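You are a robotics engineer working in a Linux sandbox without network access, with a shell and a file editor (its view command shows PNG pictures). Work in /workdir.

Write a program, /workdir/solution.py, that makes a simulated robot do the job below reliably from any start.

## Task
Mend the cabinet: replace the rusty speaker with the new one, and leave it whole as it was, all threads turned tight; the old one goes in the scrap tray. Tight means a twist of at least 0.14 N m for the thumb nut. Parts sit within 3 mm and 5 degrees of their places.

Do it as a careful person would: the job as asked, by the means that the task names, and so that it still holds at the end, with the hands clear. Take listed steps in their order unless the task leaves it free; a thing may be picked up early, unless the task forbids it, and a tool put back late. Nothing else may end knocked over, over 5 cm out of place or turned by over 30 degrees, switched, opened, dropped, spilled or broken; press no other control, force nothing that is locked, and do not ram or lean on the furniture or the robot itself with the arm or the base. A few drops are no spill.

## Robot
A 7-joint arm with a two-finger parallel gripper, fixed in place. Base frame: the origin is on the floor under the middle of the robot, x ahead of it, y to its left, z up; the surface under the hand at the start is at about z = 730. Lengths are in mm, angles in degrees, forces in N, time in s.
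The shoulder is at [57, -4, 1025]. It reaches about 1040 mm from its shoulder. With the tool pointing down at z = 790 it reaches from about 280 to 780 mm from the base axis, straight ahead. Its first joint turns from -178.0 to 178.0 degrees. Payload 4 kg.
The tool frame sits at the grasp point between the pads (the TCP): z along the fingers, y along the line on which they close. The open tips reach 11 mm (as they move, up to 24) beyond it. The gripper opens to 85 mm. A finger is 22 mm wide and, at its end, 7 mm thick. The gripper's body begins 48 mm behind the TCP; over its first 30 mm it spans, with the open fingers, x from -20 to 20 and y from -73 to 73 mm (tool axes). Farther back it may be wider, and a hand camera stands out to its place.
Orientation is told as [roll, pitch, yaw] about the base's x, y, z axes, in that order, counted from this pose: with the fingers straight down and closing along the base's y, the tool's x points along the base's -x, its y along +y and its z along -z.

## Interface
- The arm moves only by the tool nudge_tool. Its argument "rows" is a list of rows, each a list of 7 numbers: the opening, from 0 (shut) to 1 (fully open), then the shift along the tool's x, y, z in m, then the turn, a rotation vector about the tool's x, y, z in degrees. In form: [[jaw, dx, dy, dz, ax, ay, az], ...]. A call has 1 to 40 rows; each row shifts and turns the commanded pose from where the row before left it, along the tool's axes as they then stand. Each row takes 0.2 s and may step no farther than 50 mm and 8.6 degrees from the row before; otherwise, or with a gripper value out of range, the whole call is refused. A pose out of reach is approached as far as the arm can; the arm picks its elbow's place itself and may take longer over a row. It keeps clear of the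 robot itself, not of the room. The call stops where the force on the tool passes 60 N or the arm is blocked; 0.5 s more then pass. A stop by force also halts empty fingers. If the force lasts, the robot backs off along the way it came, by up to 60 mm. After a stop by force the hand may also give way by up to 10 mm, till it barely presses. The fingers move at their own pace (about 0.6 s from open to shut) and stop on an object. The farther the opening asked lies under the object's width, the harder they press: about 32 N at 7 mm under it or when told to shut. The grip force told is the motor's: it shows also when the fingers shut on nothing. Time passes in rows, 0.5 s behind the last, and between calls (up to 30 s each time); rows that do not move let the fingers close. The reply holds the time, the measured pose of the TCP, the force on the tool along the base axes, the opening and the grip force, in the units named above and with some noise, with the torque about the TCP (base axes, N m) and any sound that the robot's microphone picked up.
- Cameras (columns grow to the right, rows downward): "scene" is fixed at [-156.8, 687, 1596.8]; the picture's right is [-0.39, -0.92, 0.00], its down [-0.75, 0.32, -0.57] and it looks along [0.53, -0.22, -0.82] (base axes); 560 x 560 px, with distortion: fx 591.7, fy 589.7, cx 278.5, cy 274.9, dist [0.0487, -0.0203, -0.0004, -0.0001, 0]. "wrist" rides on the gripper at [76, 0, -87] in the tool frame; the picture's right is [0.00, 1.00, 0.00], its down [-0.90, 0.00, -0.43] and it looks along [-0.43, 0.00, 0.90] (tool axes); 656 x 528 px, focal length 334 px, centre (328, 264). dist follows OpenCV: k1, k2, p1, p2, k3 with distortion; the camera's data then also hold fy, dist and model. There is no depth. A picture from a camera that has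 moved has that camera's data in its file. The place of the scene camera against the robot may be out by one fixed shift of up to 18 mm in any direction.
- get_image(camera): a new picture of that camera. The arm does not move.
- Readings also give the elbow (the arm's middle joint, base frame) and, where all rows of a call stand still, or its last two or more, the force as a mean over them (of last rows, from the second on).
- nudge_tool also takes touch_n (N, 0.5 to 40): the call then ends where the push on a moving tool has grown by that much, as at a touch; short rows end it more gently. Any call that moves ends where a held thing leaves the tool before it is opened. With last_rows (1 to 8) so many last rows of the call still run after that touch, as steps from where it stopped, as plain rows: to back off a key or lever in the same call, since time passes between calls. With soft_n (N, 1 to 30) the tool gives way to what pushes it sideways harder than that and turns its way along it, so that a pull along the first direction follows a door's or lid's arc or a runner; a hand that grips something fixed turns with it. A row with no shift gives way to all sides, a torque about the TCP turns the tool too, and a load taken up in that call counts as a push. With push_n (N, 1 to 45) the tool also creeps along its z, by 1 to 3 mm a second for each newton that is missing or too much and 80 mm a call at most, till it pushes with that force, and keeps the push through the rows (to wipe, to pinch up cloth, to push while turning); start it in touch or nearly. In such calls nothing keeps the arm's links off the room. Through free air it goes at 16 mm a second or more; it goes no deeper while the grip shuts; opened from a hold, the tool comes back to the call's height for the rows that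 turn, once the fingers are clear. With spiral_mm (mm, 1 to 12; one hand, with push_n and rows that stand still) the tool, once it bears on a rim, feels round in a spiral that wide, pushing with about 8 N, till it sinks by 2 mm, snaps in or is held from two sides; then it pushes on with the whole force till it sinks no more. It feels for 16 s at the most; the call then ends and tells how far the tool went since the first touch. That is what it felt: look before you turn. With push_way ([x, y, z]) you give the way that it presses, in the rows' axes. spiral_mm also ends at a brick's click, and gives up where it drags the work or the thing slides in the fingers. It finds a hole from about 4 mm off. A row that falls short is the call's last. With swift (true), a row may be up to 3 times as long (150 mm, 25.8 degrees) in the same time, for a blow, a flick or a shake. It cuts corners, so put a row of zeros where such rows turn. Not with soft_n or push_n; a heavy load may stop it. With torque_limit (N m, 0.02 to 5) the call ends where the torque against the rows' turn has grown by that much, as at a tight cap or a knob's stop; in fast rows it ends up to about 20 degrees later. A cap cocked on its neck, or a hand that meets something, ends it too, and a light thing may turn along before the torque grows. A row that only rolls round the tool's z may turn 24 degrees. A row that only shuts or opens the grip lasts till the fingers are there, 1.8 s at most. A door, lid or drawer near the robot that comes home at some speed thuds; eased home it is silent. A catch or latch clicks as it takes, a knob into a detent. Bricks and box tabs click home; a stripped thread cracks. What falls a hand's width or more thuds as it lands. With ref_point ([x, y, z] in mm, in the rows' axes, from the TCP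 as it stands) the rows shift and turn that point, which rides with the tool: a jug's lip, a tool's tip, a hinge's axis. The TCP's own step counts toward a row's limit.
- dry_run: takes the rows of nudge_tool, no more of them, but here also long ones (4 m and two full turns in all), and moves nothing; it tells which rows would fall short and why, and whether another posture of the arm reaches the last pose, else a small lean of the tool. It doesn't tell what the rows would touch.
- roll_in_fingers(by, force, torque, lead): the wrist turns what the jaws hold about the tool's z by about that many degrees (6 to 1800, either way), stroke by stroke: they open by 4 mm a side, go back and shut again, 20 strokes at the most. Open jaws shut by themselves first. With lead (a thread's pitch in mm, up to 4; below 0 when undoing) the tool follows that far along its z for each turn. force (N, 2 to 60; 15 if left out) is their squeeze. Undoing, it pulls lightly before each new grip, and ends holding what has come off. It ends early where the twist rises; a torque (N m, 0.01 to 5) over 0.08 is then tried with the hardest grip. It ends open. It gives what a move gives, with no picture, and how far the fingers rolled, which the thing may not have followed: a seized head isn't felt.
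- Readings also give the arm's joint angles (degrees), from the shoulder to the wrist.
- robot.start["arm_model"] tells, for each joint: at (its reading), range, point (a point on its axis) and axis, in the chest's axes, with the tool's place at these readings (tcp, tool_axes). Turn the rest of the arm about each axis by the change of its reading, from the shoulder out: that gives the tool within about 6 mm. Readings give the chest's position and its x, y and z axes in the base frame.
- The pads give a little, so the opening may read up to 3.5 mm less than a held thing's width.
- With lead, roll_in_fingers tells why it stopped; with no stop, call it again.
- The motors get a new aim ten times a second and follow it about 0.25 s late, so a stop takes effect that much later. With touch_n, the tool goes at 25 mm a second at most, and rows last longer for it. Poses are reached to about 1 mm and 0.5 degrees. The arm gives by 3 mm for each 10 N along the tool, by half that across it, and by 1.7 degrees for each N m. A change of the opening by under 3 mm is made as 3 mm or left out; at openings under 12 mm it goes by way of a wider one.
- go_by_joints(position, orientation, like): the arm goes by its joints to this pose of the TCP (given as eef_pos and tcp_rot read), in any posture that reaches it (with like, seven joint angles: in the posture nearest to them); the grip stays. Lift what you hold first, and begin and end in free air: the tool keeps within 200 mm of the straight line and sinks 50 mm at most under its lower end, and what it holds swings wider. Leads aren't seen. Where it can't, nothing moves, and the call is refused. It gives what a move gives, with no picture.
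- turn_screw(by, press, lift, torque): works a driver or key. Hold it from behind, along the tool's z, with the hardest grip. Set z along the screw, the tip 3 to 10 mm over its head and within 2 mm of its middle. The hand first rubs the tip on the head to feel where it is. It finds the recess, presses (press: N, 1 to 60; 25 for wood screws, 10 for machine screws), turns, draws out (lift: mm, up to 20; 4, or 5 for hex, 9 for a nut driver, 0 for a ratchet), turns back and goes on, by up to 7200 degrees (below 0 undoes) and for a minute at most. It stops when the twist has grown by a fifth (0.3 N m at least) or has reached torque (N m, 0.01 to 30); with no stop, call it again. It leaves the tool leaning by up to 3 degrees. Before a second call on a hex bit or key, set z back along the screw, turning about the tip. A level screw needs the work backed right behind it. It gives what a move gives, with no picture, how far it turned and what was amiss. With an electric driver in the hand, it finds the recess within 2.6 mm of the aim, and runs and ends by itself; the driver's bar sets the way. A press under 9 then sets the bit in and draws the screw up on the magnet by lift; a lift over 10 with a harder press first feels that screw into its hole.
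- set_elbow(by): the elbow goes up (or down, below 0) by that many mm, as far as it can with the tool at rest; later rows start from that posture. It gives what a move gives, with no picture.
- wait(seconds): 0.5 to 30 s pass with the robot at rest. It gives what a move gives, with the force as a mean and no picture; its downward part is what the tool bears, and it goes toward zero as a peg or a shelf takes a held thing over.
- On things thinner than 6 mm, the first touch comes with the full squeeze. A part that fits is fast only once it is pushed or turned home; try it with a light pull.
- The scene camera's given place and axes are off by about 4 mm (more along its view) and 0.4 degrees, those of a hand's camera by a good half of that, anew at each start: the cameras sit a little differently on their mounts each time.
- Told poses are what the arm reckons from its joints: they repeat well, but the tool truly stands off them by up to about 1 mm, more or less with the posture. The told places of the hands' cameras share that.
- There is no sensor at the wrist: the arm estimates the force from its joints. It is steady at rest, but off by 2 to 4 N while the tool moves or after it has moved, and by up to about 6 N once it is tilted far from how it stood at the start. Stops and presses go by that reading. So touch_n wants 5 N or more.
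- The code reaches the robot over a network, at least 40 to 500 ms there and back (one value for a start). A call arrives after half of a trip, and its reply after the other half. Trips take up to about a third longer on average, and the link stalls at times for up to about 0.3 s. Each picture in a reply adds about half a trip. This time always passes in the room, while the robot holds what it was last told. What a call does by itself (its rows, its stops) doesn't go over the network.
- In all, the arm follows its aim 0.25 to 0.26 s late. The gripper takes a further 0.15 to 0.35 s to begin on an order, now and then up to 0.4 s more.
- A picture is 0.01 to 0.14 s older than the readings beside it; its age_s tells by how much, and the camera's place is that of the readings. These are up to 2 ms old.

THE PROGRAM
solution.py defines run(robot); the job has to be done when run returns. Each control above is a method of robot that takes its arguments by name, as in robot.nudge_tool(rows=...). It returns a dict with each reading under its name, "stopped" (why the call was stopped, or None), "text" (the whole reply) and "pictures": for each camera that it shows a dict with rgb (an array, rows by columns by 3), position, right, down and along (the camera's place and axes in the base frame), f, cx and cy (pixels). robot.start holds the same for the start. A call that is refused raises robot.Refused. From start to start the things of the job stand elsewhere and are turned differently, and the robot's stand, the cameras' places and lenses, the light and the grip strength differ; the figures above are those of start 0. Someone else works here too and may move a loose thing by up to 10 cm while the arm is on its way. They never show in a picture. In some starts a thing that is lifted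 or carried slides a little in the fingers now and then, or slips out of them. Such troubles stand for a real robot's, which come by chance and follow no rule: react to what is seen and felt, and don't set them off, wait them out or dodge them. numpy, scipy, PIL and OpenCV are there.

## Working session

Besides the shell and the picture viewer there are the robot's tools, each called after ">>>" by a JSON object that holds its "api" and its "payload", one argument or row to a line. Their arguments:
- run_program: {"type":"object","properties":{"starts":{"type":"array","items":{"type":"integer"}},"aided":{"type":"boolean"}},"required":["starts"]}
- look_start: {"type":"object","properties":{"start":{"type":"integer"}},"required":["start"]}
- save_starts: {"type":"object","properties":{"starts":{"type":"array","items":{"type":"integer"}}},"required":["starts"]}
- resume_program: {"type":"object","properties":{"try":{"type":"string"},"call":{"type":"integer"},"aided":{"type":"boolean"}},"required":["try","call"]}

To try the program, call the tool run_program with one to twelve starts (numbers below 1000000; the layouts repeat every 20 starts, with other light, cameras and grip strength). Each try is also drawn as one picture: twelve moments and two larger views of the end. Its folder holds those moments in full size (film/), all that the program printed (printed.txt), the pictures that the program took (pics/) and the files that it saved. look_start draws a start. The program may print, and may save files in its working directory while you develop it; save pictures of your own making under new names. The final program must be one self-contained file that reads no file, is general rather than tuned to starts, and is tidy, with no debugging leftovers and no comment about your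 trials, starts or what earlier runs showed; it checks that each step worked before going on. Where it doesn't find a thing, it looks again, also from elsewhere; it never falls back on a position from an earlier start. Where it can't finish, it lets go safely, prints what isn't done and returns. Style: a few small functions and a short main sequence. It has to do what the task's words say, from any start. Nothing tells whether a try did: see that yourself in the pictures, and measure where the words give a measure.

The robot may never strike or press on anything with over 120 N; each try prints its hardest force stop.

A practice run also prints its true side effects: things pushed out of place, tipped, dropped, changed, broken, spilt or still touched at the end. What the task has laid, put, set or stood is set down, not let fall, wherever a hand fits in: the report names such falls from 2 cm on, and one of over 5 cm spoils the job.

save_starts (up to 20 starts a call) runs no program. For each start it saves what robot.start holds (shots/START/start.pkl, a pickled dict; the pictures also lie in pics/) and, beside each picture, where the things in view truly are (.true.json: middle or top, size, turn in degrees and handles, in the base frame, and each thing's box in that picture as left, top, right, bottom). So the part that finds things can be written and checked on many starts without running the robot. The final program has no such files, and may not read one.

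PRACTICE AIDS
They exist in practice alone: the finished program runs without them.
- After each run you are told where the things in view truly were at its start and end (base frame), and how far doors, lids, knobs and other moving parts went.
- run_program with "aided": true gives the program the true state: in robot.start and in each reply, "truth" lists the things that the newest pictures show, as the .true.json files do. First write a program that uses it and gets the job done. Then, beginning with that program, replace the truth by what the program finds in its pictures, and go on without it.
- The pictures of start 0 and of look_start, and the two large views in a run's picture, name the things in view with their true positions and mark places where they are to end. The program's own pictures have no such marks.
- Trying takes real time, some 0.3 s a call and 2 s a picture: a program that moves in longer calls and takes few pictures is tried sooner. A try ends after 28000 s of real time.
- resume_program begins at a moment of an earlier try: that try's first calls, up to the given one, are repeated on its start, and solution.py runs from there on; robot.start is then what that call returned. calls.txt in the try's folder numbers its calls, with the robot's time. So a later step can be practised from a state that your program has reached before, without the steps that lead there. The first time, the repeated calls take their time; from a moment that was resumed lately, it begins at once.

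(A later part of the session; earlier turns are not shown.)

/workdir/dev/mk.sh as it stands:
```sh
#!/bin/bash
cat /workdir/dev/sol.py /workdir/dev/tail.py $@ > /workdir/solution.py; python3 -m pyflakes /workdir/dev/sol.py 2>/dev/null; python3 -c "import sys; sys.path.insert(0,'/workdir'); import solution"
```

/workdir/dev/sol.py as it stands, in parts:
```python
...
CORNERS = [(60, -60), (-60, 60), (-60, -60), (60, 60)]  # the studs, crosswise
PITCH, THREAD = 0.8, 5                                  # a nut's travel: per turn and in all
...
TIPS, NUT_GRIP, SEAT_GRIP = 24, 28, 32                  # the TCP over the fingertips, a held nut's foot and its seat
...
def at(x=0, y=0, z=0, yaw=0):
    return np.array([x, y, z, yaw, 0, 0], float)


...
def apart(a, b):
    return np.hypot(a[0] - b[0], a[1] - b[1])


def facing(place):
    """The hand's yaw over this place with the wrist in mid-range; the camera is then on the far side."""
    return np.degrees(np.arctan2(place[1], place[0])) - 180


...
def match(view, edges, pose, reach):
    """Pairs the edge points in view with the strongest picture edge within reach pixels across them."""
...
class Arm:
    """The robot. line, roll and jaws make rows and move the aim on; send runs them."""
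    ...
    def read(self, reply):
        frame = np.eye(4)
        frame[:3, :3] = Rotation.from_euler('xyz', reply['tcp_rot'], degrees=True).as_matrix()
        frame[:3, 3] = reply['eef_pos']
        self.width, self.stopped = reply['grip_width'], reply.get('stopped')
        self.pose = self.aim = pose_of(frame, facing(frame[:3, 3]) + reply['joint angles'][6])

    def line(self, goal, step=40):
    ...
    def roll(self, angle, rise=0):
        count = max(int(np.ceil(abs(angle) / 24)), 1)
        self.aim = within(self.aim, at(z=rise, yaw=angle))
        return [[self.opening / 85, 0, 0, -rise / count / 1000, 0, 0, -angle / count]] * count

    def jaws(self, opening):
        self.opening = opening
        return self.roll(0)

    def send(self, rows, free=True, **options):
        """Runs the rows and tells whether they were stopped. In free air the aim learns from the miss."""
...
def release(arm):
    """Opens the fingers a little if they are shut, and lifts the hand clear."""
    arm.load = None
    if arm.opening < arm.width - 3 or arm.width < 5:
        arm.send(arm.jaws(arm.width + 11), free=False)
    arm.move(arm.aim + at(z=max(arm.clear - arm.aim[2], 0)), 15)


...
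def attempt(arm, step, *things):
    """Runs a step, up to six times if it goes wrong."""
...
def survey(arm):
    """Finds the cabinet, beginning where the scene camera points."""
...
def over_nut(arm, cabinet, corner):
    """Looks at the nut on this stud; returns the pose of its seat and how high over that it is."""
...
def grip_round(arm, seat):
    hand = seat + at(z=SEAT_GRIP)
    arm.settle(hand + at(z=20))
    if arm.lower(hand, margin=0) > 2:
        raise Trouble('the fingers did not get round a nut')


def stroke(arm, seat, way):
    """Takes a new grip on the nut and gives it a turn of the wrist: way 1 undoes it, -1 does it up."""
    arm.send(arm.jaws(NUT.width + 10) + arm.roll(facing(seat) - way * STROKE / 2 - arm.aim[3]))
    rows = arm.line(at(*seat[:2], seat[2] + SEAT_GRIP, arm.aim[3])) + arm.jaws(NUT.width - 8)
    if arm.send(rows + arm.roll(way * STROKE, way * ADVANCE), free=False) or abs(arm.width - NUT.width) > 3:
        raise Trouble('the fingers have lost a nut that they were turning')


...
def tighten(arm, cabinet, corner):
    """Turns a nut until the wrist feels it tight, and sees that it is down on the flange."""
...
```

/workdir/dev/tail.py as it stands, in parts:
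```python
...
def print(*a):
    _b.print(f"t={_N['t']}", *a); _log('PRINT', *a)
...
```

>>> {"api": "run_program", "payload": {
  "starts": [20,21,24,26,27,30,31,38],
  "aided": true
}}

```text
start 20: the program ran to its end; ended at 1217 s after 501 calls; force stops 0; side effects: none; picture: runs/017_start20/film.png
truly, at the start (base frame, mm): new speaker middle [122.0, 547.0, 768.0], turned 49.0 degrees; thumb nut middle [293.0, 448.0, 768.0], turned -45.0 degrees; thumb nut middle [378.0, 533.0, 768.0], turned -45.0 degrees; thumb nut middle [378.0, 363.0, 768.0], turned -45.0 degrees; thumb nut middle [462.0, 448.0, 768.0], turned -45.0 degrees; rusty speaker middle [378.0, 448.0, 784.0], turned -45.0 degrees; scrap tray top [556.0, 263.0, 743.0], turned 135.0 degrees; speaker cabinet front middle [378.0, 448.0, 759.0], turned -45.0 degrees; grey job board middle [349.0, 420.0, 734.0], turned -45.0 degrees; scrap tray middle [556.0, 263.0, 751.0], turned -45.0 degrees
truly, at the end (base frame, mm): new speaker middle [378.0, 446.0, 784.0], turned -45.0 degrees; thumb nut middle [293.0, 447.0, 768.0], turned 4.0 degrees; thumb nut middle [378.0, 532.0, 768.0], turned 8.0 degrees; thumb nut middle [378.0, 362.0, 768.0], turned 5.0 degrees; thumb nut middle [463.0, 447.0, 768.0], turned 18.0 degrees; rusty speaker middle [557.0, 261.0, 772.0], turned -45.0 degrees; scrap tray top [556.0, 262.0, 743.0], turned 135.0 degrees; speaker cabinet front middle [378.0, 447.0, 759.0], turned -45.0 degrees; grey job board middle [350.0, 419.0, 734.0], turned -45.0 degrees; scrap tray middle [556.0, 262.0, 751.0], turned -45.0 degrees; leaflet middle [637.0, 688.0, 863.0], turned -60.0 degrees
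truly, parts that move: mailer front wall turns from 90 (shut) to 0 (open) degrees: 0 at the start, 0 to 0 on the way, 0 at the end; mailer right front ear turns from 90 (shut) to 0 (open) degrees: -0 at the start, -0 to -0 on the way, -0 at the end
t=1213.4 The new speaker is in, its nuts are tight, and the rusty one is in the tray.

start 21: the program ran to its end; ended at 1177 s after 500 calls; force stops 0; side effects: none; picture: runs/017_start21/film.png
truly, at the start (base frame, mm): new speaker middle [166.0, 487.0, 768.0], turned 144.0 degrees; thumb nut middle [328.0, 413.0, 768.0], turned -45.0 degrees; thumb nut middle [413.0, 498.0, 768.0], turned -45.0 degrees; thumb nut middle [413.0, 328.0, 768.0], turned -45.0 degrees; thumb nut middle [498.0, 413.0, 768.0], turned -45.0 degrees; rusty speaker middle [413.0, 413.0, 784.0], turned -45.0 degrees; scrap tray top [591.0, 228.0, 743.0], turned 135.0 degrees; scrap tray middle [591.0, 228.0, 751.0], turned -45.0 degrees; speaker cabinet front middle [413.0, 413.0, 759.0], turned -45.0 degrees; grey job board middle [385.0, 385.0, 734.0], turned -45.0 degrees
truly, at the end (base frame, mm): new speaker middle [411.0, 411.0, 784.0], turned -45.0 degrees; thumb nut middle [327.0, 412.0, 768.0], turned 7.0 degrees; thumb nut middle [412.0, 496.0, 768.0], turned 13.0 degrees; thumb nut middle [412.0, 327.0, 768.0], turned 21.0 degrees; thumb nut middle [497.0, 411.0, 768.0], turned 18.0 degrees; rusty speaker middle [591.0, 228.0, 772.0], turned -45.0 degrees; scrap tray top [590.0, 227.0, 743.0], turned 135.0 degrees; speaker cabinet front middle [412.0, 411.0, 759.0], turned -45.0 degrees; grey job board middle [384.0, 384.0, 734.0], turned -45.0 degrees; leaflet middle [556.0, 663.0, 863.0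], turned -50.0 degrees; scrap tray middle [590.0, 227.0, 751.0], turned -45.0 degrees
t=1174.2 The new speaker is in, its nuts are tight, and the rusty one is in the tray.

start 24: the program ran to its end; ended at 1300 s after 516 calls; force stops 0; side effects: none; picture: runs/017_start24/film.png
truly, at the start (base frame, mm): new speaker middle [292.0, 631.0, 768.0], turned -28.0 degrees; thumb nut middle [434.0, 378.0, 768.0], turned -45.0 degrees; thumb nut middle [519.0, 462.0, 768.0], turned -45.0 degrees; thumb nut middle [519.0, 293.0, 768.0], turned -45.0 degrees; thumb nut middle [604.0, 378.0, 768.0], turned -45.0 degrees; rusty speaker middle [519.0, 378.0, 784.0], turned -45.0 degrees; scrap tray top [697.0, 192.0, 743.0], turned 135.0 degrees
truly, at the end (base frame, mm): new speaker middle [518.0, 375.0, 784.0], turned -45.0 degrees; thumb nut middle [434.0, 375.0, 768.0], turned 22.0 degrees; thumb nut middle [518.0, 461.0, 768.0], turned 25.0 degrees; thumb nut middle [519.0, 291.0, 768.0], turned 39.0 degrees; thumb nut middle [603.0, 376.0, 768.0], turned 35.0 degrees; rusty speaker middle [697.0, 191.0, 772.0], turned -45.0 degrees; scrap tray top [697.0, 191.0, 743.0], turned 135.0 degrees; speaker cabinet front middle [519.0, 376.0, 759.0], turned -45.0 degrees; grey job board middle [491.0, 348.0, 734.0], turned -45.0 degrees; leaflet middle [685.0, 599.0, 863.0], turned -36.0 degrees; scrap tray middle [697.0, 191.0, 751.0], turned -45.0 degrees
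t=1296.3 The new speaker is in, its nuts are tight, and the rusty one is in the tray.

start 26: the program ran to its end; ended at 1217 s after 514 calls; force stops 0; side effects: none; picture: runs/017_start26/film.png
truly, at the start (base frame, mm): new speaker middle [271.0, 504.0, 768.0], turned 174.0 degrees; thumb nut middle [434.0, 378.0, 768.0], turned -45.0 degrees; thumb nut middle [519.0, 462.0, 768.0], turned -45.0 degrees; thumb nut middle [519.0, 293.0, 768.0], turned -45.0 degrees; thumb nut middle [604.0, 378.0, 768.0], turned -45.0 degrees; rusty speaker middle [519.0, 378.0, 784.0], turned -45.0 degrees; scrap tray top [697.0, 192.0, 743.0], turned 135.0 degrees; grey job board middle [491.0, 349.0, 734.0], turned -45.0 degrees; speaker cabinet front middle [519.0, 378.0, 759.0], turned -45.0 degrees
truly, at the end (base frame, mm): new speaker middle [516.0, 377.0, 784.0], turned -45.0 degrees; thumb nut middle [432.0, 377.0, 768.0], turned 18.0 degrees; thumb nut middle [517.0, 462.0, 768.0], turned 24.0 degrees; thumb nut middle [517.0, 292.0, 768.0], turned 31.0 degrees; thumb nut middle [602.0, 377.0, 768.0], turned 26.0 degrees; rusty speaker middle [696.0, 193.0, 772.0], turned -45.0 degrees; scrap tray top [696.0, 192.0, 743.0], turned 135.0 degrees; speaker cabinet front middle [517.0, 377.0, 759.0], turned -45.0 degrees; leaflet middle [741.0, 513.0, 863.0], turned -45.0 degrees; grey job board middle [490.0, 349.0, 734.0], turned -45.0 degrees; scrap tray middle [696.0, 192.0, 751.0], turned -45.0 degrees
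t=1213.5 The new speaker is in, its nuts are tight, and the rusty one is in the tray.

start 27: the program ran to its end; ended at 1221 s after 510 calls; force stops 0; side effects: none; picture: runs/017_start27/film.png
truly, at the start (base frame, mm): new speaker middle [164.0, 533.0, 768.0], turned -143.0 degrees; thumb nut middle [328.0, 413.0, 768.0], turned -45.0 degrees; thumb nut middle [413.0, 498.0, 768.0], turned -45.0 degrees; thumb nut middle [413.0, 328.0, 768.0], turned -45.0 degrees; thumb nut middle [498.0, 413.0, 768.0], turned -45.0 degrees; rusty speaker middle [413.0, 413.0, 784.0], turned -45.0 degrees; scrap tray top [591.0, 228.0, 743.0], turned 135.0 degrees; scrap tray middle [591.0, 228.0, 751.0], turned -45.0 degrees
truly, at the end (base frame, mm): new speaker middle [412.0, 410.0, 784.0], turned -45.0 degrees; thumb nut middle [328.0, 410.0, 768.0], turned 7.0 degrees; thumb nut middle [412.0, 496.0, 768.0], turned 12.0 degrees; thumb nut middle [413.0, 326.0, 768.0], turned 25.0 degrees; thumb nut middle [498.0, 411.0, 768.0], turned 24.0 degrees; rusty speaker middle [592.0, 227.0, 772.0], turned -45.0 degrees; scrap tray top [591.0, 227.0, 743.0], turned 135.0 degrees; speaker cabinet front middle [413.0, 411.0, 759.0], turned -45.0 degrees; grey job board middle [385.0, 384.0, 734.0], turned -45.0 degrees; scrap tray middle [591.0, 227.0, 751.0], turned -45.0 degrees; leaflet middle [593.0, 669.0, 863.0], turned -41.0 degrees
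t=1217.2 The new speaker is in, its nuts are tight, and the rusty one is in the tray.

start 30: the program ran to its end; ended at 1329 s after 523 calls; force stops 0; side effects: none; picture: runs/017_start30/film.png
truly, at the start (base frame, mm): new speaker middle [345.0, 519.0, 768.0], turned 40.0 degrees; thumb nut middle [434.0, 378.0, 768.0], turned -45.0 degrees; thumb nut middle [519.0, 462.0, 768.0], turned -45.0 degrees; thumb nut middle [519.0, 293.0, 768.0], turned -45.0 degrees; thumb nut middle [604.0, 378.0, 768.0], turned -45.0 degrees; rusty speaker middle [519.0, 378.0, 784.0], turned -45.0 degrees; scrap tray top [697.0, 192.0, 743.0], turned 135.0 degrees; scrap tray middle [697.0, 192.0, 751.0], turned -45.0 degrees; speaker cabinet front middle [519.0, 378.0, 759.0], turned -45.0 degrees; grey job board middle [491.0, 349.0, 734.0], turned -45.0 degrees
truly, at the end (base frame, mm): new speaker middle [518.0, 378.0, 784.0], turned -45.0 degrees; thumb nut middle [434.0, 378.0, 768.0], turned 6.0 degrees; thumb nut middle [519.0, 463.0, 768.0], turned 29.0 degrees; thumb nut middle [519.0, 293.0, 768.0], turned 17.0 degrees; thumb nut middle [604.0, 378.0, 768.0], turned 29.0 degrees; rusty speaker middle [697.0, 194.0, 772.0], turned -45.0 degrees; scrap tray top [697.0, 193.0, 743.0], turned 135.0 degrees; speaker cabinet front middle [519.0, 378.0, 759.0], turned -45.0 degrees; grey job board middle [491.0, 350.0, 734.0], turned -45.0 degrees; leaflet middle [767.0, 581.0, 863.0], turned -30.0 degrees; scrap tray middle [697.0, 193.0, 751.0], turned -45.0 degrees
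t=1325.1 The new speaker is in, its nuts are tight, and the rusty one is in the tray.

start 31: the program ran to its end; ended at 1325 s after 526 calls; force stops 0; side effects: none; picture: runs/017_start31/film.png
truly, at the start (base frame, mm): new speaker middle [225.0, 692.0, 768.0], turned 135.0 degrees; thumb nut middle [328.0, 484.0, 768.0], turned -45.0 degrees; thumb nut middle [413.0, 569.0, 768.0], turned -45.0 degrees; thumb nut middle [413.0, 399.0, 768.0], turned -45.0 degrees; thumb nut middle [498.0, 484.0, 768.0], turned -45.0 degrees; rusty speaker middle [413.0, 484.0, 784.0], turned -45.0 degrees; scrap tray top [591.0, 298.0, 743.0], turned 135.0 degrees; grey job board middle [385.0, 455.0, 734.0], turned -45.0 degrees; speaker cabinet front middle [413.0, 484.0, 759.0], turned -45.0 degrees
truly, at the end (base frame, mm): new speaker middle [414.0, 481.0, 784.0], turned -45.0 degrees; thumb nut middle [329.0, 482.0, 768.0], turned -9.0 degrees; thumb nut middle [414.0, 567.0, 768.0], turned 11.0 degrees; thumb nut middle [414.0, 397.0, 768.0], turned -8.0 degrees; thumb nut middle [498.0, 482.0, 768.0], turned 4.0 degrees; rusty speaker middle [592.0, 297.0, 772.0], turned -45.0 degrees; scrap tray top [592.0, 297.0, 743.0], turned 135.0 degrees; speaker cabinet front middle [414.0, 482.0, 759.0], turned -45.0 degrees; grey job board middle [385.0, 454.0, 734.0], turned -45.0 degrees; scrap tray middle [592.0, 297.0, 751.0], turned -45.0 degrees; leaflet middle [578.0, 766.0, 863.0], turned -63.0 degrees
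t=1321.3 The new speaker is in, its nuts are tight, and the rusty one is in the tray.

start 38: the program ran to its end; ended at 1298 s after 549 calls; force stops 0; side effects: none; picture: runs/017_start38/film.png
truly, at the start (base frame, mm): new speaker middle [356.0, 637.0, 768.0], turned -160.0 degrees; thumb nut middle [470.0, 413.0, 768.0], turned -45.0 degrees; thumb nut middle [554.0, 498.0, 768.0], turned -45.0 degrees; thumb nut middle [554.0, 328.0, 768.0], turned -45.0 degrees; thumb nut middle [639.0, 413.0, 768.0], turned -45.0 degrees; rusty speaker middle [554.0, 413.0, 784.0], turned -45.0 degrees; scrap tray top [733.0, 228.0, 743.0], turned 135.0 degrees; grey job board middle [526.0, 385.0, 734.0], turned -45.0 degrees; speaker cabinet front middle [554.0, 413.0, 759.0], turned -45.0 degrees
truly, at the end (base frame, mm): new speaker middle [552.0, 412.0, 784.0], turned -45.0 degrees; thumb nut middle [468.0, 412.0, 768.0], turned 21.0 degrees; thumb nut middle [553.0, 497.0, 768.0], turned 29.0 degrees; thumb nut middle [553.0, 328.0, 768.0], turned 32.0 degrees; thumb nut middle [637.0, 412.0, 768.0], turned 21.0 degrees; rusty speaker middle [732.0, 228.0, 772.0], turned -45.0 degrees; scrap tray top [731.0, 227.0, 743.0], turned 135.0 degrees; speaker cabinet front middle [553.0, 412.0, 759.0], turned -45.0 degrees; grey job board middle [525.0, 384.0, 734.0], turned -45.0 degrees; leaflet middle [785.0, 589.0, 863.0], turned -58.0 degrees; scrap tray middle [731.0, 227.0, 751.0], turned -45.0 degrees
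t=1294.8 The new speaker is in, its nuts are tight, and the rusty one is in the tray.
```

```bash
cd /workdir; cat > dev/stat.py <<'E'
import sys,re,glob,collections
for f in sys.argv[1:]:
    L=open(f+'/dbg.txt').read().split('\n')
    seq=[];n=0;step=None
    for l in L:
        if l.startswith('STEP') or l.startswith('END'):
            if n: seq.append(n)
            n=0
        if 'PIC' in l and 'thread_on' in l: n+=1
    sh=collections.defaultdict(list)
    for l in L:
        m=re.match(r'   (fit|find) (\S+( speaker| nut| tray)?) (\d+ )?.*share ([\d.]+)',l)
        if m: sh[m.group(2)+(' '+m.group(4).strip() if m.group(4) else '')].append(float(m.group(5)))
    print(f[-11:],'thread',seq,'retr',sum('glint' in l for l in L),'none',sum(l.startswith('   find') and 'None' in l for l in L),'rolls',sum('tighten n=0' in l for l in L),'strokes',sum('stroke n=' in l for l in L)//2, 'real',L[-2][-20:][:12])
    print('    ',' '.join(f'{k}:{min(v):.2f}' for k,v in sh.items()))
E
python3 dev/stat.py runs/017_*; grep -h "tighten n=0" runs/017_start20/dbg.txt | head -2 | cut -c1-500
```

```text
017_start20 thread [1, 1, 1, 1, 1] retr 0 none 0 rolls 4 strokes 60 real .8 2542.0192
     cabinet:0.90 calibrate 552:0.94 scrap tray:0.78 check_cabinet 600:0.51 over_nut 48:0.56 thumb nut:0.98 rusty speaker:0.78 new speaker:0.90 thread_on 240:0.80 check_cabinet 456:0.61 thread_on 96:0.58 thread_on 48:0.88 thread_on 24:0.50
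017_start21 thread [1, 1, 1, 1, 1] retr 0 none 0 rolls 4 strokes 60 real 1 2433.19474
     cabinet:0.91 calibrate 552:0.87 scrap tray:0.79 check_cabinet 600:0.45 over_nut 48:0.48 thumb nut:0.94 rusty speaker:0.74 new speaker:0.89 thread_on 240:0.80 check_cabinet 456:0.65 thread_on 96:0.62 thread_on 48:0.91 thread_on 24:0.46
017_start24 thread [1, 2, 2, 1, 1] retr 0 none 0 rolls 4 strokes 60 real 6 2687.15969
     cabinet:0.88 calibrate 552:0.90 scrap tray:0.91 check_cabinet 600:0.48 over_nut 48:0.62 thumb nut:0.98 rusty speaker:0.77 new speaker:0.88 thread_on 240:0.72 check_cabinet 456:0.61 thread_on 96:0.52 thread_on 48:0.92 thread_on 24:0.42
017_start26 thread [1, 2, 1, 1, 2] retr 0 none 0 rolls 4 strokes 60 real 5 2642.88555
     cabinet:0.93 calibrate 552:0.92 scrap tray:0.86 check_cabinet 600:0.48 over_nut 48:0.65 thumb nut:0.92 rusty speaker:0.82 new speaker:0.93 thread_on 240:0.79 check_cabinet 456:0.63 thread_on 96:0.58 thread_on 48:0.84 thread_on 24:0.50
017_start27 thread [1, 1, 1, 1, 3] retr 0 none 0 rolls 4 strokes 60 real 7 2571.05483
     cabinet:0.91 calibrate 552:0.90 scrap tray:0.75 check_cabinet 600:0.42 over_nut 48:0.50 thumb nut:0.90 rusty speaker:0.77 new speaker:0.91 thread_on 240:0.81 check_cabinet 456:0.63 thread_on 96:0.52 thread_on 48:0.84 thread_on 24:0.50
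017_start30 thread [1, 1, 1, 1, 1] retr 0 none 0 rolls 4 strokes 60 real .8 2733.8550
     cabinet:0.93 calibrate 552:0.93 scrap tray:0.86 check_cabinet 600:0.47 over_nut 48:0.65 thumb nut:0.96 rusty speaker:0.80 new speaker:0.95 thread_on 240:0.73 check_cabinet 456:0.59 thread_on 96:0.46 thread_on 48:0.95 thread_on 24:0.62
017_start31 thread [1, 1, 1, 3, 1] retr 0 none 0 rolls 4 strokes 60 real 9 2644.29771
     cabinet:0.92 calibrate 552:0.92 scrap tray:0.78 check_cabinet 600:0.42 over_nut 48:0.60 thumb nut:1.00 rusty speaker:0.79 new speaker:0.90 thread_on 240:0.74 check_cabinet 456:0.62 thread_on 96:0.52 thread_on 48:0.85 thread_on 24:0.54
017_start38 thread [1, 3, 2, 2, 1] retr 0 none 0 rolls 4 strokes 60 real .5 2687.2942
     cabinet:0.94 calibrate 552:0.92 scrap tray:0.85 check_cabinet 600:0.47 over_nut 48:0.67 thumb nut:0.90 rusty speaker:0.81 new speaker:0.90 thread_on 240:0.73 check_cabinet 456:0.66 thread_on 96:0.52 thread_on 48:0.95 thread_on 24:0.50
#445 [2341] t=1100.8 tighten n=0 p=[377.7, 361.6, 790.0] r=[0.0, -0.2, 110.1] F=[-0.4, 0.3, 1.4] Mz=0.07 w=32.5 g=0.2 j=[81, 53, 56, 100, -52, 57, -75] fingers rolled: 172.0 strokes: 3 stopped: the twist at the wrist rose to the torque asked for
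#466 [2416] t=1139.6 tighten n=0 p=[377.6, 531.3, 790.6] r=[-0.3, -0.3, 113.0] F=[0.4, -0.2, -0.2] Mz=0.14 w=33.2 g=0.1 j=[78, 61, 44, 66, -42, 67, -101] fingers rolled: 143.0 strokes: 3 stopped: the twist at the wrist rose to the torque asked for
```

View /workdir/runs/017_start31/film.png

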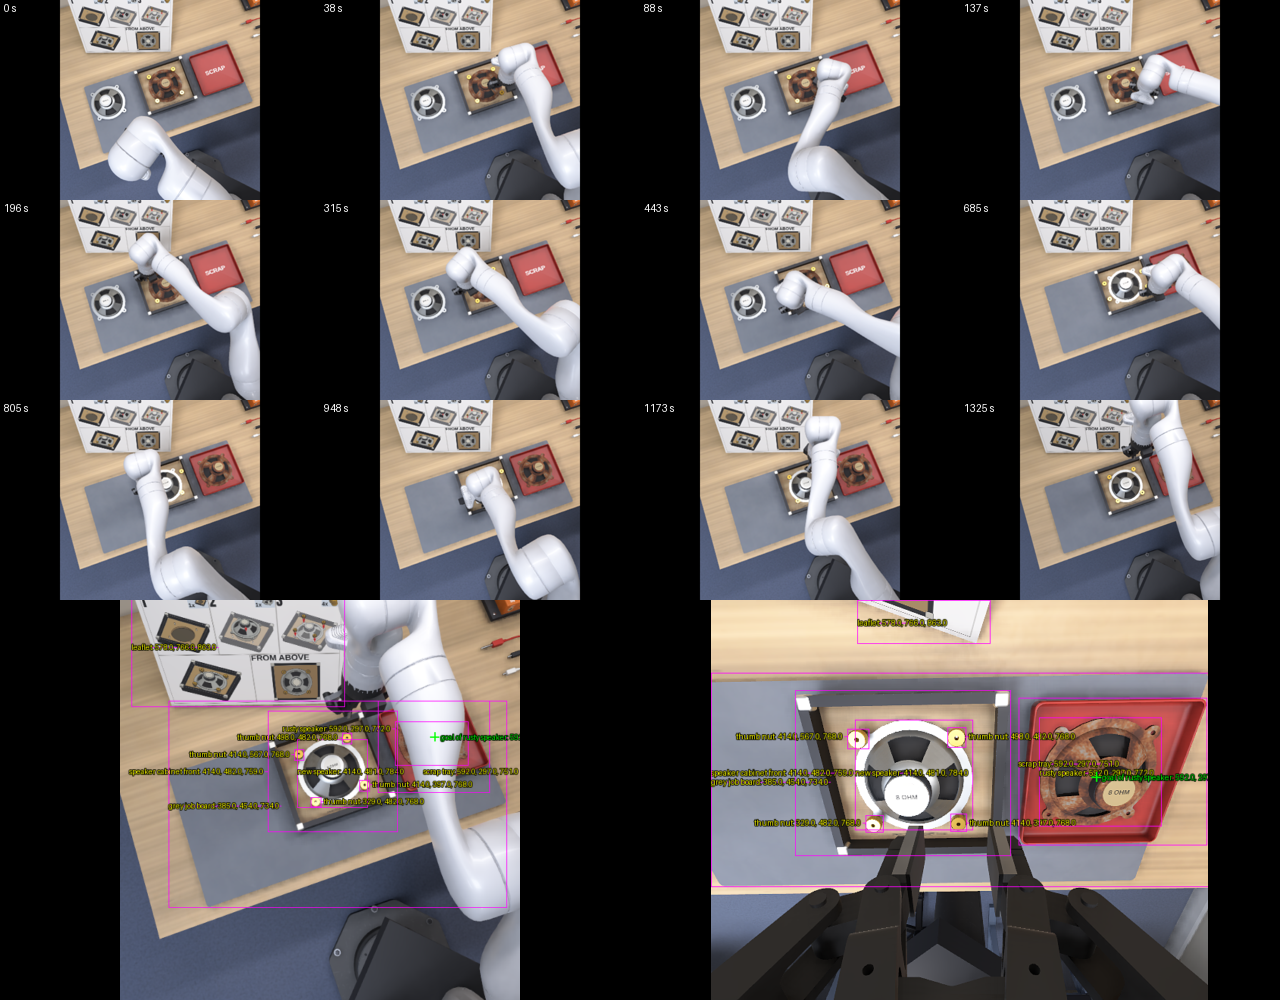

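```bash
cd /workdir && grep -hi "sound\|crack\|thud\|click" runs/017_*/dbg.txt | sed -E 's/.*j=\[[^]]*\]//' | sort | uniq -c | head; for s in 24 31; do grep -h "tighten n=0" runs/017_start$s/dbg.txt | sed -E 's/.*Mz=/Mz=/' | cut -c1-150; grep -h "take n=1.*w=5[56]" runs/017_start$s/dbg.txt | sed -E 's/.*w=/w=/' | cut -c1-20; done
cat > dev/h4.py <<'E'


def _probe(arm, way, shut, n=14):
    arm.send(arm.jaws(0 if shut else 34), free=False)
    out = []
    for k in range(n):
        r = arm.robot.nudge_tool(rows=np.array(arm.roll(way * 2.5) * 1).tolist())
        y = None
        if shut and k % 3 == 1:
            t = arm.robot.get_image(camera='wrist')['truth']
            y = min((q for q in t if q['name'] == 'thumb nut' and 'centre' in q), key=lambda q: apart(q['centre'], r['eef_pos']))['yaw']
        out.append(f"{r['ft_torque'][2]:.2f}" + (f"[{y:.0f}]" if y is not None else ''))
    arm.read(r)
    print('way', way, 'shut', shut, 'g', r['grasp_force'], *out)


def _run(robot):
    arm = Arm(robot); cabinet = survey(arm); attempt(arm, calibrate, cabinet)
    for corner, way in zip(CORNERS[:2], (-1, 1)):
        seat, raised = over_nut(arm, cabinet, corner); grip_round(arm, seat)
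        _probe(arm, 1, False, 4); _probe(arm, 1, True)
        stroke(arm, seat, 1); release(arm)
        tighten(arm, cabinet, corner)
        seat, raised = over_nut(arm, cabinet, corner); grip_round(arm, seat)
        _probe(arm, way, False, 4); _probe(arm, way, True)
        release(arm)
E
dev/mk.sh dev/h4.py
```

```text
Mz=-0.05 w=33.7 g=0.0 j=[59, 56, 50, 86, -46, 60, -95] fingers rolled: 164.0 strokes: 3 stopped: the twist at the wrist rose to the torque asked for
Mz=0.03 w=33.7 g=0.0 j=[59, 63, 36, 57, -34, 69, -107] fingers rolled: 144.0 strokes: 3 stopped: the twist at the wrist rose to the torque asked for
Mz=-0.01 w=33.7 g=0.1 j=[68, 51, 40, 89, -37, 54, -101] fingers rolled: 164.0 strokes: 3 stopped: the twist at the wrist rose to the torque asked for
Mz=-0.13 w=32.8 g=0.0 j=[45, 64, 30, 52, -28, 70, -101] fingers rolled: 135.0 strokes: 3 stopped: the twist at the wrist rose to the torque asked for
w=56.1 g=31.8 j=[22,
w=56.1 g=32.0 j=[58,
Mz=-0.08 w=32.3 g=0.2 j=[74, 53, 47, 89, -44, 57, -97] fingers rolled: 164.0 strokes: 3 stopped: the twist at the wrist rose to the torque asked for
Mz=-0.22 w=33.3 g=0.0 j=[71, 66, 38, 50, -36, 73, -136] fingers rolled: 130.0 strokes: 3 stopped: the twist at the wrist rose to the torque asked for
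Mz=-0.15 w=33.3 g=0.1 j=[86, 55, 47, 84, -44, 60, -143] fingers rolled: 156.0 strokes: 3 stopped: the twist at the wrist rose to the torque asked for
Mz=-0.1 w=32.3 g=0.0 j=[59, 62, 30, 56, -28, 68, -104] fingers rolled: 144.0 strokes: 3 stopped: the twist at the wrist rose to the torque asked for
w=56.1 g=43.6 j=[42,
w=56.1 g=44.0 j=[70,
```

>>> {"api": "run_program", "payload": {
  "starts": [24,31],
  "aided": true
}}

```text
start 24: the program ran to its end; ended at 311 s after 205 calls; force stops 0; side effects: none; picture: runs/018_start24/film.png
truly, at the start (base frame, mm): new speaker middle [292.0, 631.0, 768.0], turned -28.0 degrees; thumb nut middle [434.0, 378.0, 768.0], turned -45.0 degrees; thumb nut middle [519.0, 462.0, 768.0], turned -45.0 degrees; thumb nut middle [519.0, 293.0, 768.0], turned -45.0 degrees; thumb nut middle [604.0, 378.0, 768.0], turned -45.0 degrees; rusty speaker middle [519.0, 378.0, 784.0], turned -45.0 degrees; scrap tray top [697.0, 192.0, 743.0], turned 135.0 degrees
truly, at the end (base frame, mm): new speaker middle [292.0, 631.0, 768.0], turned -28.0 degrees; thumb nut middle [434.0, 377.0, 768.0], turned -45.0 degrees; thumb nut middle [519.0, 462.0, 768.0], turned -49.0 degrees; thumb nut middle [519.0, 293.0, 768.0], turned -76.0 degrees; thumb nut middle [604.0, 377.0, 768.0], turned -45.0 degrees; rusty speaker middle [519.0, 377.0, 784.0], turned -45.0 degrees; scrap tray top [697.0, 192.0, 743.0], turned 135.0 degrees; speaker cabinet front middle [519.0, 377.0, 759.0], turned -45.0 degrees; grey job board middle [491.0, 349.0, 734.0], turned -45.0 degrees; leaflet middle [685.0, 599.0, 863.0], turned -36.0 degrees; scrap tray middle [697.0, 192.0, 751.0], turned -45.0 degrees
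t=64.7 way 1 shut False g 0.1 -0.12 0.00 -0.07 -0.06
t=81.0 way 1 shut True g 31.9 -0.14 -0.13[-40] -0.11 -0.17 -0.05[-32] -0.11 -0.05 -0.14[-25] -0.02 -0.10 -0.07[-18] -0.14 -0.15 0.01[-10]
t=155.6 way -1 shut False g 0.1 0.09 -0.02 -0.11 -0.13
t=172.3 way -1 shut True g 31.3 -0.06 0.07[-68] 0.12 -0.02 -0.01[-69] 0.14 0.11 0.16[-72] 0.33 0.08 0.19[-75] 0.14 0.14 0.14[-76]
t=196.3 way 1 shut False g 0.0 0.05 -0.03 -0.01 -0.01
t=212.6 way 1 shut True g 32.3 -0.09 -0.03[-40] -0.08 -0.06 -0.12[-33] 0.01 -0.08 -0.13[-25] -0.08 -0.18 -0.14[-18] -0.25 -0.10 -0.05[-10]
t=291.3 way 1 shut False g 0.0 -0.10 -0.12 0.01 -0.05
t=307.8 way 1 shut True g 31.8 -0.16 -0.19[-66] -0.03 -0.12 -0.23[-65] -0.17 -0.15 -0.19[-64] -0.16 -0.24 -0.23[-56] -0.07 -0.04 -0.10[-49]

start 31: the program ran to its end; ended at 324 s after 208 calls; force stops 0; side effects: none; picture: runs/018_start31/film.png
truly, at the start (base frame, mm): new speaker middle [225.0, 692.0, 768.0], turned 135.0 degrees; thumb nut middle [328.0, 484.0, 768.0], turned -45.0 degrees; thumb nut middle [413.0, 569.0, 768.0], turned -45.0 degrees; thumb nut middle [413.0, 399.0, 768.0], turned -45.0 degrees; thumb nut middle [498.0, 484.0, 768.0], turned -45.0 degrees; rusty speaker middle [413.0, 484.0, 784.0], turned -45.0 degrees; scrap tray top [591.0, 298.0, 743.0], turned 135.0 degrees; grey job board middle [385.0, 455.0, 734.0], turned -45.0 degrees; speaker cabinet front middle [413.0, 484.0, 759.0], turned -45.0 degrees
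truly, at the end (base frame, mm): new speaker middle [225.0, 691.0, 768.0], turned 135.0 degrees; thumb nut middle [328.0, 483.0, 768.0], turned -45.0 degrees; thumb nut middle [413.0, 568.0, 768.0], turned -37.0 degrees; thumb nut middle [413.0, 399.0, 768.0], turned -79.0 degrees; thumb nut middle [498.0, 483.0, 768.0], turned -45.0 degrees; rusty speaker middle [413.0, 483.0, 784.0], turned -45.0 degrees; scrap tray top [591.0, 298.0, 743.0], turned 135.0 degrees; speaker cabinet front middle [413.0, 483.0, 759.0], turned -45.0 degrees; grey job board middle [385.0, 455.0, 734.0], turned -45.0 degrees; leaflet middle [578.0, 766.0, 863.0], turned -63.0 degrees; scrap tray middle [591.0, 298.0, 751.0], turned -45.0 degrees
t=66.9 way 1 shut False g 0.1 -0.15 -0.10 -0.09 -0.11
t=83.5 way 1 shut True g 44.0 -0.20 -0.14[-41] -0.13 -0.18 -0.22[-33] -0.16 -0.08 -0.14[-26] -0.05 -0.06 -0.05[-19] -0.03 -0.08 -0.04[-12]
t=164.2 way -1 shut False g 0.1 -0.04 -0.21 -0.22 -0.21
t=180.8 way -1 shut True g 43.7 0.11 0.22[-74] 0.25 0.17 0.08[-78] -0.10 0.04 0.04[-79] 0.07 0.08 0.03[-79] -0.03 -0.21 -0.13[-79]
t=203.1 way 1 shut False g 0.1 -0.03 -0.06 -0.18 -0.12
t=220.2 way 1 shut True g 43.4 -0.11 -0.16[-40] -0.09 -0.08 0.01[-32] 0.03 -0.18 -0.12[-25] -0.19 -0.13 -0.01[-17] -0.04 -0.09 -0.01[-10]
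t=303.9 way 1 shut False g 0.0 0.05 -0.02 -0.19 -0.16
t=320.6 way 1 shut True g 43.3 -0.05 -0.04[-66] -0.11 -0.06 0.00[-59] -0.11 -0.13 -0.03[-52] -0.10 -0.03 0.06[-44] -0.08 -0.05 -0.08[-37]
```

```bash
cd /workdir && grep -hi "sound\|crack\|thud\|click" runs/018_*/dbg.txt | head -3; for s in runs/017_*; do echo -n "$s "; grep -h "take n=1.*w=5[56]" $s/dbg.txt | head -1| sed -E 's/.*g=/g=/' | cut -c1-7; done
cat > dev/h4.py <<'E'


def _yaw(arm):
    t = arm.robot.get_image(camera='wrist')['truth']
    return min((q for q in t if q['name'] == 'thumb nut' and 'centre' in q), key=lambda q: apart(q['centre'], arm.pose))['yaw']


def _mean(arm, n=12):
    return np.mean([arm.robot.nudge_tool(rows=np.array(arm.roll(0)).tolist())['ft_torque'][2] for _ in range(n)])


def _run(robot):
    arm = Arm(robot); cabinet = survey(arm); attempt(arm, calibrate, cabinet)
    seat, raised = over_nut(arm, cabinet, CORNERS[0]); grip_round(arm, seat)
    out = []
    for torque in (0.04, 0.07, 0.1, 0.14, 0.18, 0.23, 0.28, 0.35, 0.1, 0.14, 0.18, 0.23, 0.28, 0.5):
        arm.send(arm.jaws(32) + arm.roll(facing(seat) - 60 - arm.aim[3]))
        arm.send(arm.line(at(*seat[:2], seat[2] + SEAT_GRIP, arm.aim[3])) + arm.jaws(0) + arm.roll(100), free=False)
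        y0 = _yaw(arm)
        arm.send(arm.jaws(32))
        r = arm.robot.roll_in_fingers(by=240, lead=PITCH, force=15, torque=torque); arm.read(r)
        out.append(f"{torque}:{y0:.0f}>{_yaw(arm):.0f}{'' if 'torque asked' in (arm.stopped or '') else '(' + str(arm.stopped)[:60] + ')'}")
    print(*out)
    release(arm)
E
dev/mk.sh dev/h4.py
```

```text
runs/017_start20 g=38.0 
runs/017_start21 g=32.6 
runs/017_start24 g=31.8 
runs/017_start26 g=38.4 
runs/017_start27 g=35.5 
runs/017_start30 g=38.1 
runs/017_start31 g=43.6 
runs/017_start38 g=32.5 
```

>>> {"api": "run_program", "payload": {
  "starts": [24,31,20],
  "aided": true
}}

```text
start 24: the program ran to its end; ended at 398 s after 121 calls; force stops 0; side effects: none; picture: runs/019_start24/film.png
truly, at the start (base frame, mm): new speaker middle [292.0, 631.0, 768.0], turned -28.0 degrees; thumb nut middle [434.0, 378.0, 768.0], turned -45.0 degrees; thumb nut middle [519.0, 462.0, 768.0], turned -45.0 degrees; thumb nut middle [519.0, 293.0, 768.0], turned -45.0 degrees; thumb nut middle [604.0, 378.0, 768.0], turned -45.0 degrees; rusty speaker middle [519.0, 378.0, 784.0], turned -45.0 degrees; scrap tray top [697.0, 192.0, 743.0], turned 135.0 degrees
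truly, at the end (base frame, mm): new speaker middle [292.0, 632.0, 768.0], turned -28.0 degrees; thumb nut middle [434.0, 378.0, 768.0], turned -45.0 degrees; thumb nut middle [519.0, 462.0, 768.0], turned -45.0 degrees; thumb nut middle [519.0, 293.0, 768.0], turned -79.0 degrees; thumb nut middle [604.0, 377.0, 768.0], turned -45.0 degrees; rusty speaker middle [519.0, 378.0, 784.0], turned -45.0 degrees; scrap tray top [697.0, 192.0, 743.0], turned 135.0 degrees; speaker cabinet front middle [519.0, 377.0, 759.0], turned -45.0 degrees; grey job board middle [491.0, 349.0, 734.0], turned -45.0 degrees; scrap tray middle [697.0, 192.0, 751.0], turned -45.0 degrees; leaflet middle [685.0, 599.0, 863.0], turned -36.0 degrees
t=395.7 0.04:54>-38 0.07:60>-45 0.1:55>-53 0.14:48>-59 0.18:41>-61 0.23:39>-69 0.28:25>-72 0.35:24>-79(None) 0.1:20>-49 0.14:51>-57 0.18:43>-60 0.23:40>-64 0.28:25>-77 0.5:22>-79(None)

start 31: the program ran to its end; ended at 412 s after 120 calls; force stops 0; side effects: none; picture: runs/019_start31/film.png
truly, at the start (base frame, mm): new speaker middle [225.0, 692.0, 768.0], turned 135.0 degrees; thumb nut middle [328.0, 484.0, 768.0], turned -45.0 degrees; thumb nut middle [413.0, 569.0, 768.0], turned -45.0 degrees; thumb nut middle [413.0, 399.0, 768.0], turned -45.0 degrees; thumb nut middle [498.0, 484.0, 768.0], turned -45.0 degrees; rusty speaker middle [413.0, 484.0, 784.0], turned -45.0 degrees; scrap tray top [591.0, 298.0, 743.0], turned 135.0 degrees; grey job board middle [385.0, 455.0, 734.0], turned -45.0 degrees; speaker cabinet front middle [413.0, 484.0, 759.0], turned -45.0 degrees
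truly, at the end (base frame, mm): new speaker middle [225.0, 691.0, 768.0], turned 135.0 degrees; thumb nut middle [328.0, 483.0, 768.0], turned -45.0 degrees; thumb nut middle [413.0, 568.0, 768.0], turned -45.0 degrees; thumb nut middle [413.0, 398.0, 768.0], turned -82.0 degrees; thumb nut middle [498.0, 483.0, 768.0], turned -45.0 degrees; rusty speaker middle [413.0, 483.0, 784.0], turned -45.0 degrees; speaker cabinet front middle [413.0, 483.0, 759.0], turned -45.0 degrees; grey job board middle [385.0, 455.0, 734.0], turned -45.0 degrees; scrap tray middle [591.0, 298.0, 751.0], turned -45.0 degrees; leaflet middle [578.0, 766.0, 863.0], turned -63.0 degrees
t=410.3 0.04:55>-37 0.07:65>-45 0.1:56>-53 0.14:42>-62 0.18:38>-66 0.23:36>-67 0.28:34>-73 0.35:9>-83(None) 0.1:6>-58 0.14:40>-60 0.18:40>-63 0.23:37>-71 0.28:30>-74 0.5:9>-82(None)

start 20: the program ran to its end; ended at 365 s after 120 calls; force stops 0; side effects: none; picture: runs/019_start20/film.png
truly, at the start (base frame, mm): new speaker middle [122.0, 547.0, 768.0], turned 49.0 degrees; thumb nut middle [293.0, 448.0, 768.0], turned -45.0 degrees; thumb nut middle [378.0, 533.0, 768.0], turned -45.0 degrees; thumb nut middle [378.0, 363.0, 768.0], turned -45.0 degrees; thumb nut middle [462.0, 448.0, 768.0], turned -45.0 degrees; rusty speaker middle [378.0, 448.0, 784.0], turned -45.0 degrees; scrap tray top [556.0, 263.0, 743.0], turned 135.0 degrees; speaker cabinet front middle [378.0, 448.0, 759.0], turned -45.0 degrees; grey job board middle [349.0, 420.0, 734.0], turned -45.0 degrees; scrap tray middle [556.0, 263.0, 751.0], turned -45.0 degrees
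truly, at the end (base frame, mm): new speaker middle [122.0, 547.0, 768.0], turned 49.0 degrees; thumb nut middle [293.0, 448.0, 768.0], turned -45.0 degrees; thumb nut middle [378.0, 363.0, 768.0], turned -81.0 degrees; thumb nut middle [463.0, 448.0, 768.0], turned -45.0 degrees; rusty speaker middle [378.0, 448.0, 784.0], turned -45.0 degrees; scrap tray top [556.0, 263.0, 743.0], turned 135.0 degrees; speaker cabinet front middle [378.0, 448.0, 759.0], turned -45.0 degrees; grey job board middle [349.0, 420.0, 734.0], turned -45.0 degrees; scrap tray middle [556.0, 263.0, 751.0], turned -45.0 degrees; mailer right front ear middle [355.0, 274.0, 525.0], turned to -0.0 degrees (shut 90.0, open 0.0); mailer front wall middle [278.0, 349.0, 525.0], turned to 0.0 degrees (shut 90.0, open 0.0); leaflet middle [637.0, 688.0, 863.0], turned -60.0 degrees; green job board middle [392.0, 462.0, 453.0], turned -45.0 degrees
truly, parts that move: mailer front wall turns from 90 (shut) to 0 (open) degrees: 0 at the start, 0 to 0 on the way, 0 at the end; mailer right front ear turns from 90 (shut) to 0 (open) degrees: -0 at the start, -0 to -0 on the way, -0 at the end
t=363.7 0.04:55>-42 0.07:58>-47 0.1:53>-52 0.14:47>-71 0.18:28>-59 0.23:40>-69 0.28:32>-74 0.35:9>-80 0.1:7>-52 0.14:48>-65 0.18:36>-60 0.23:40>-68 0.28:33>-74 0.5:8>-81(it turns too hard, or the strokes slip, at about 0.45 N m)
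```

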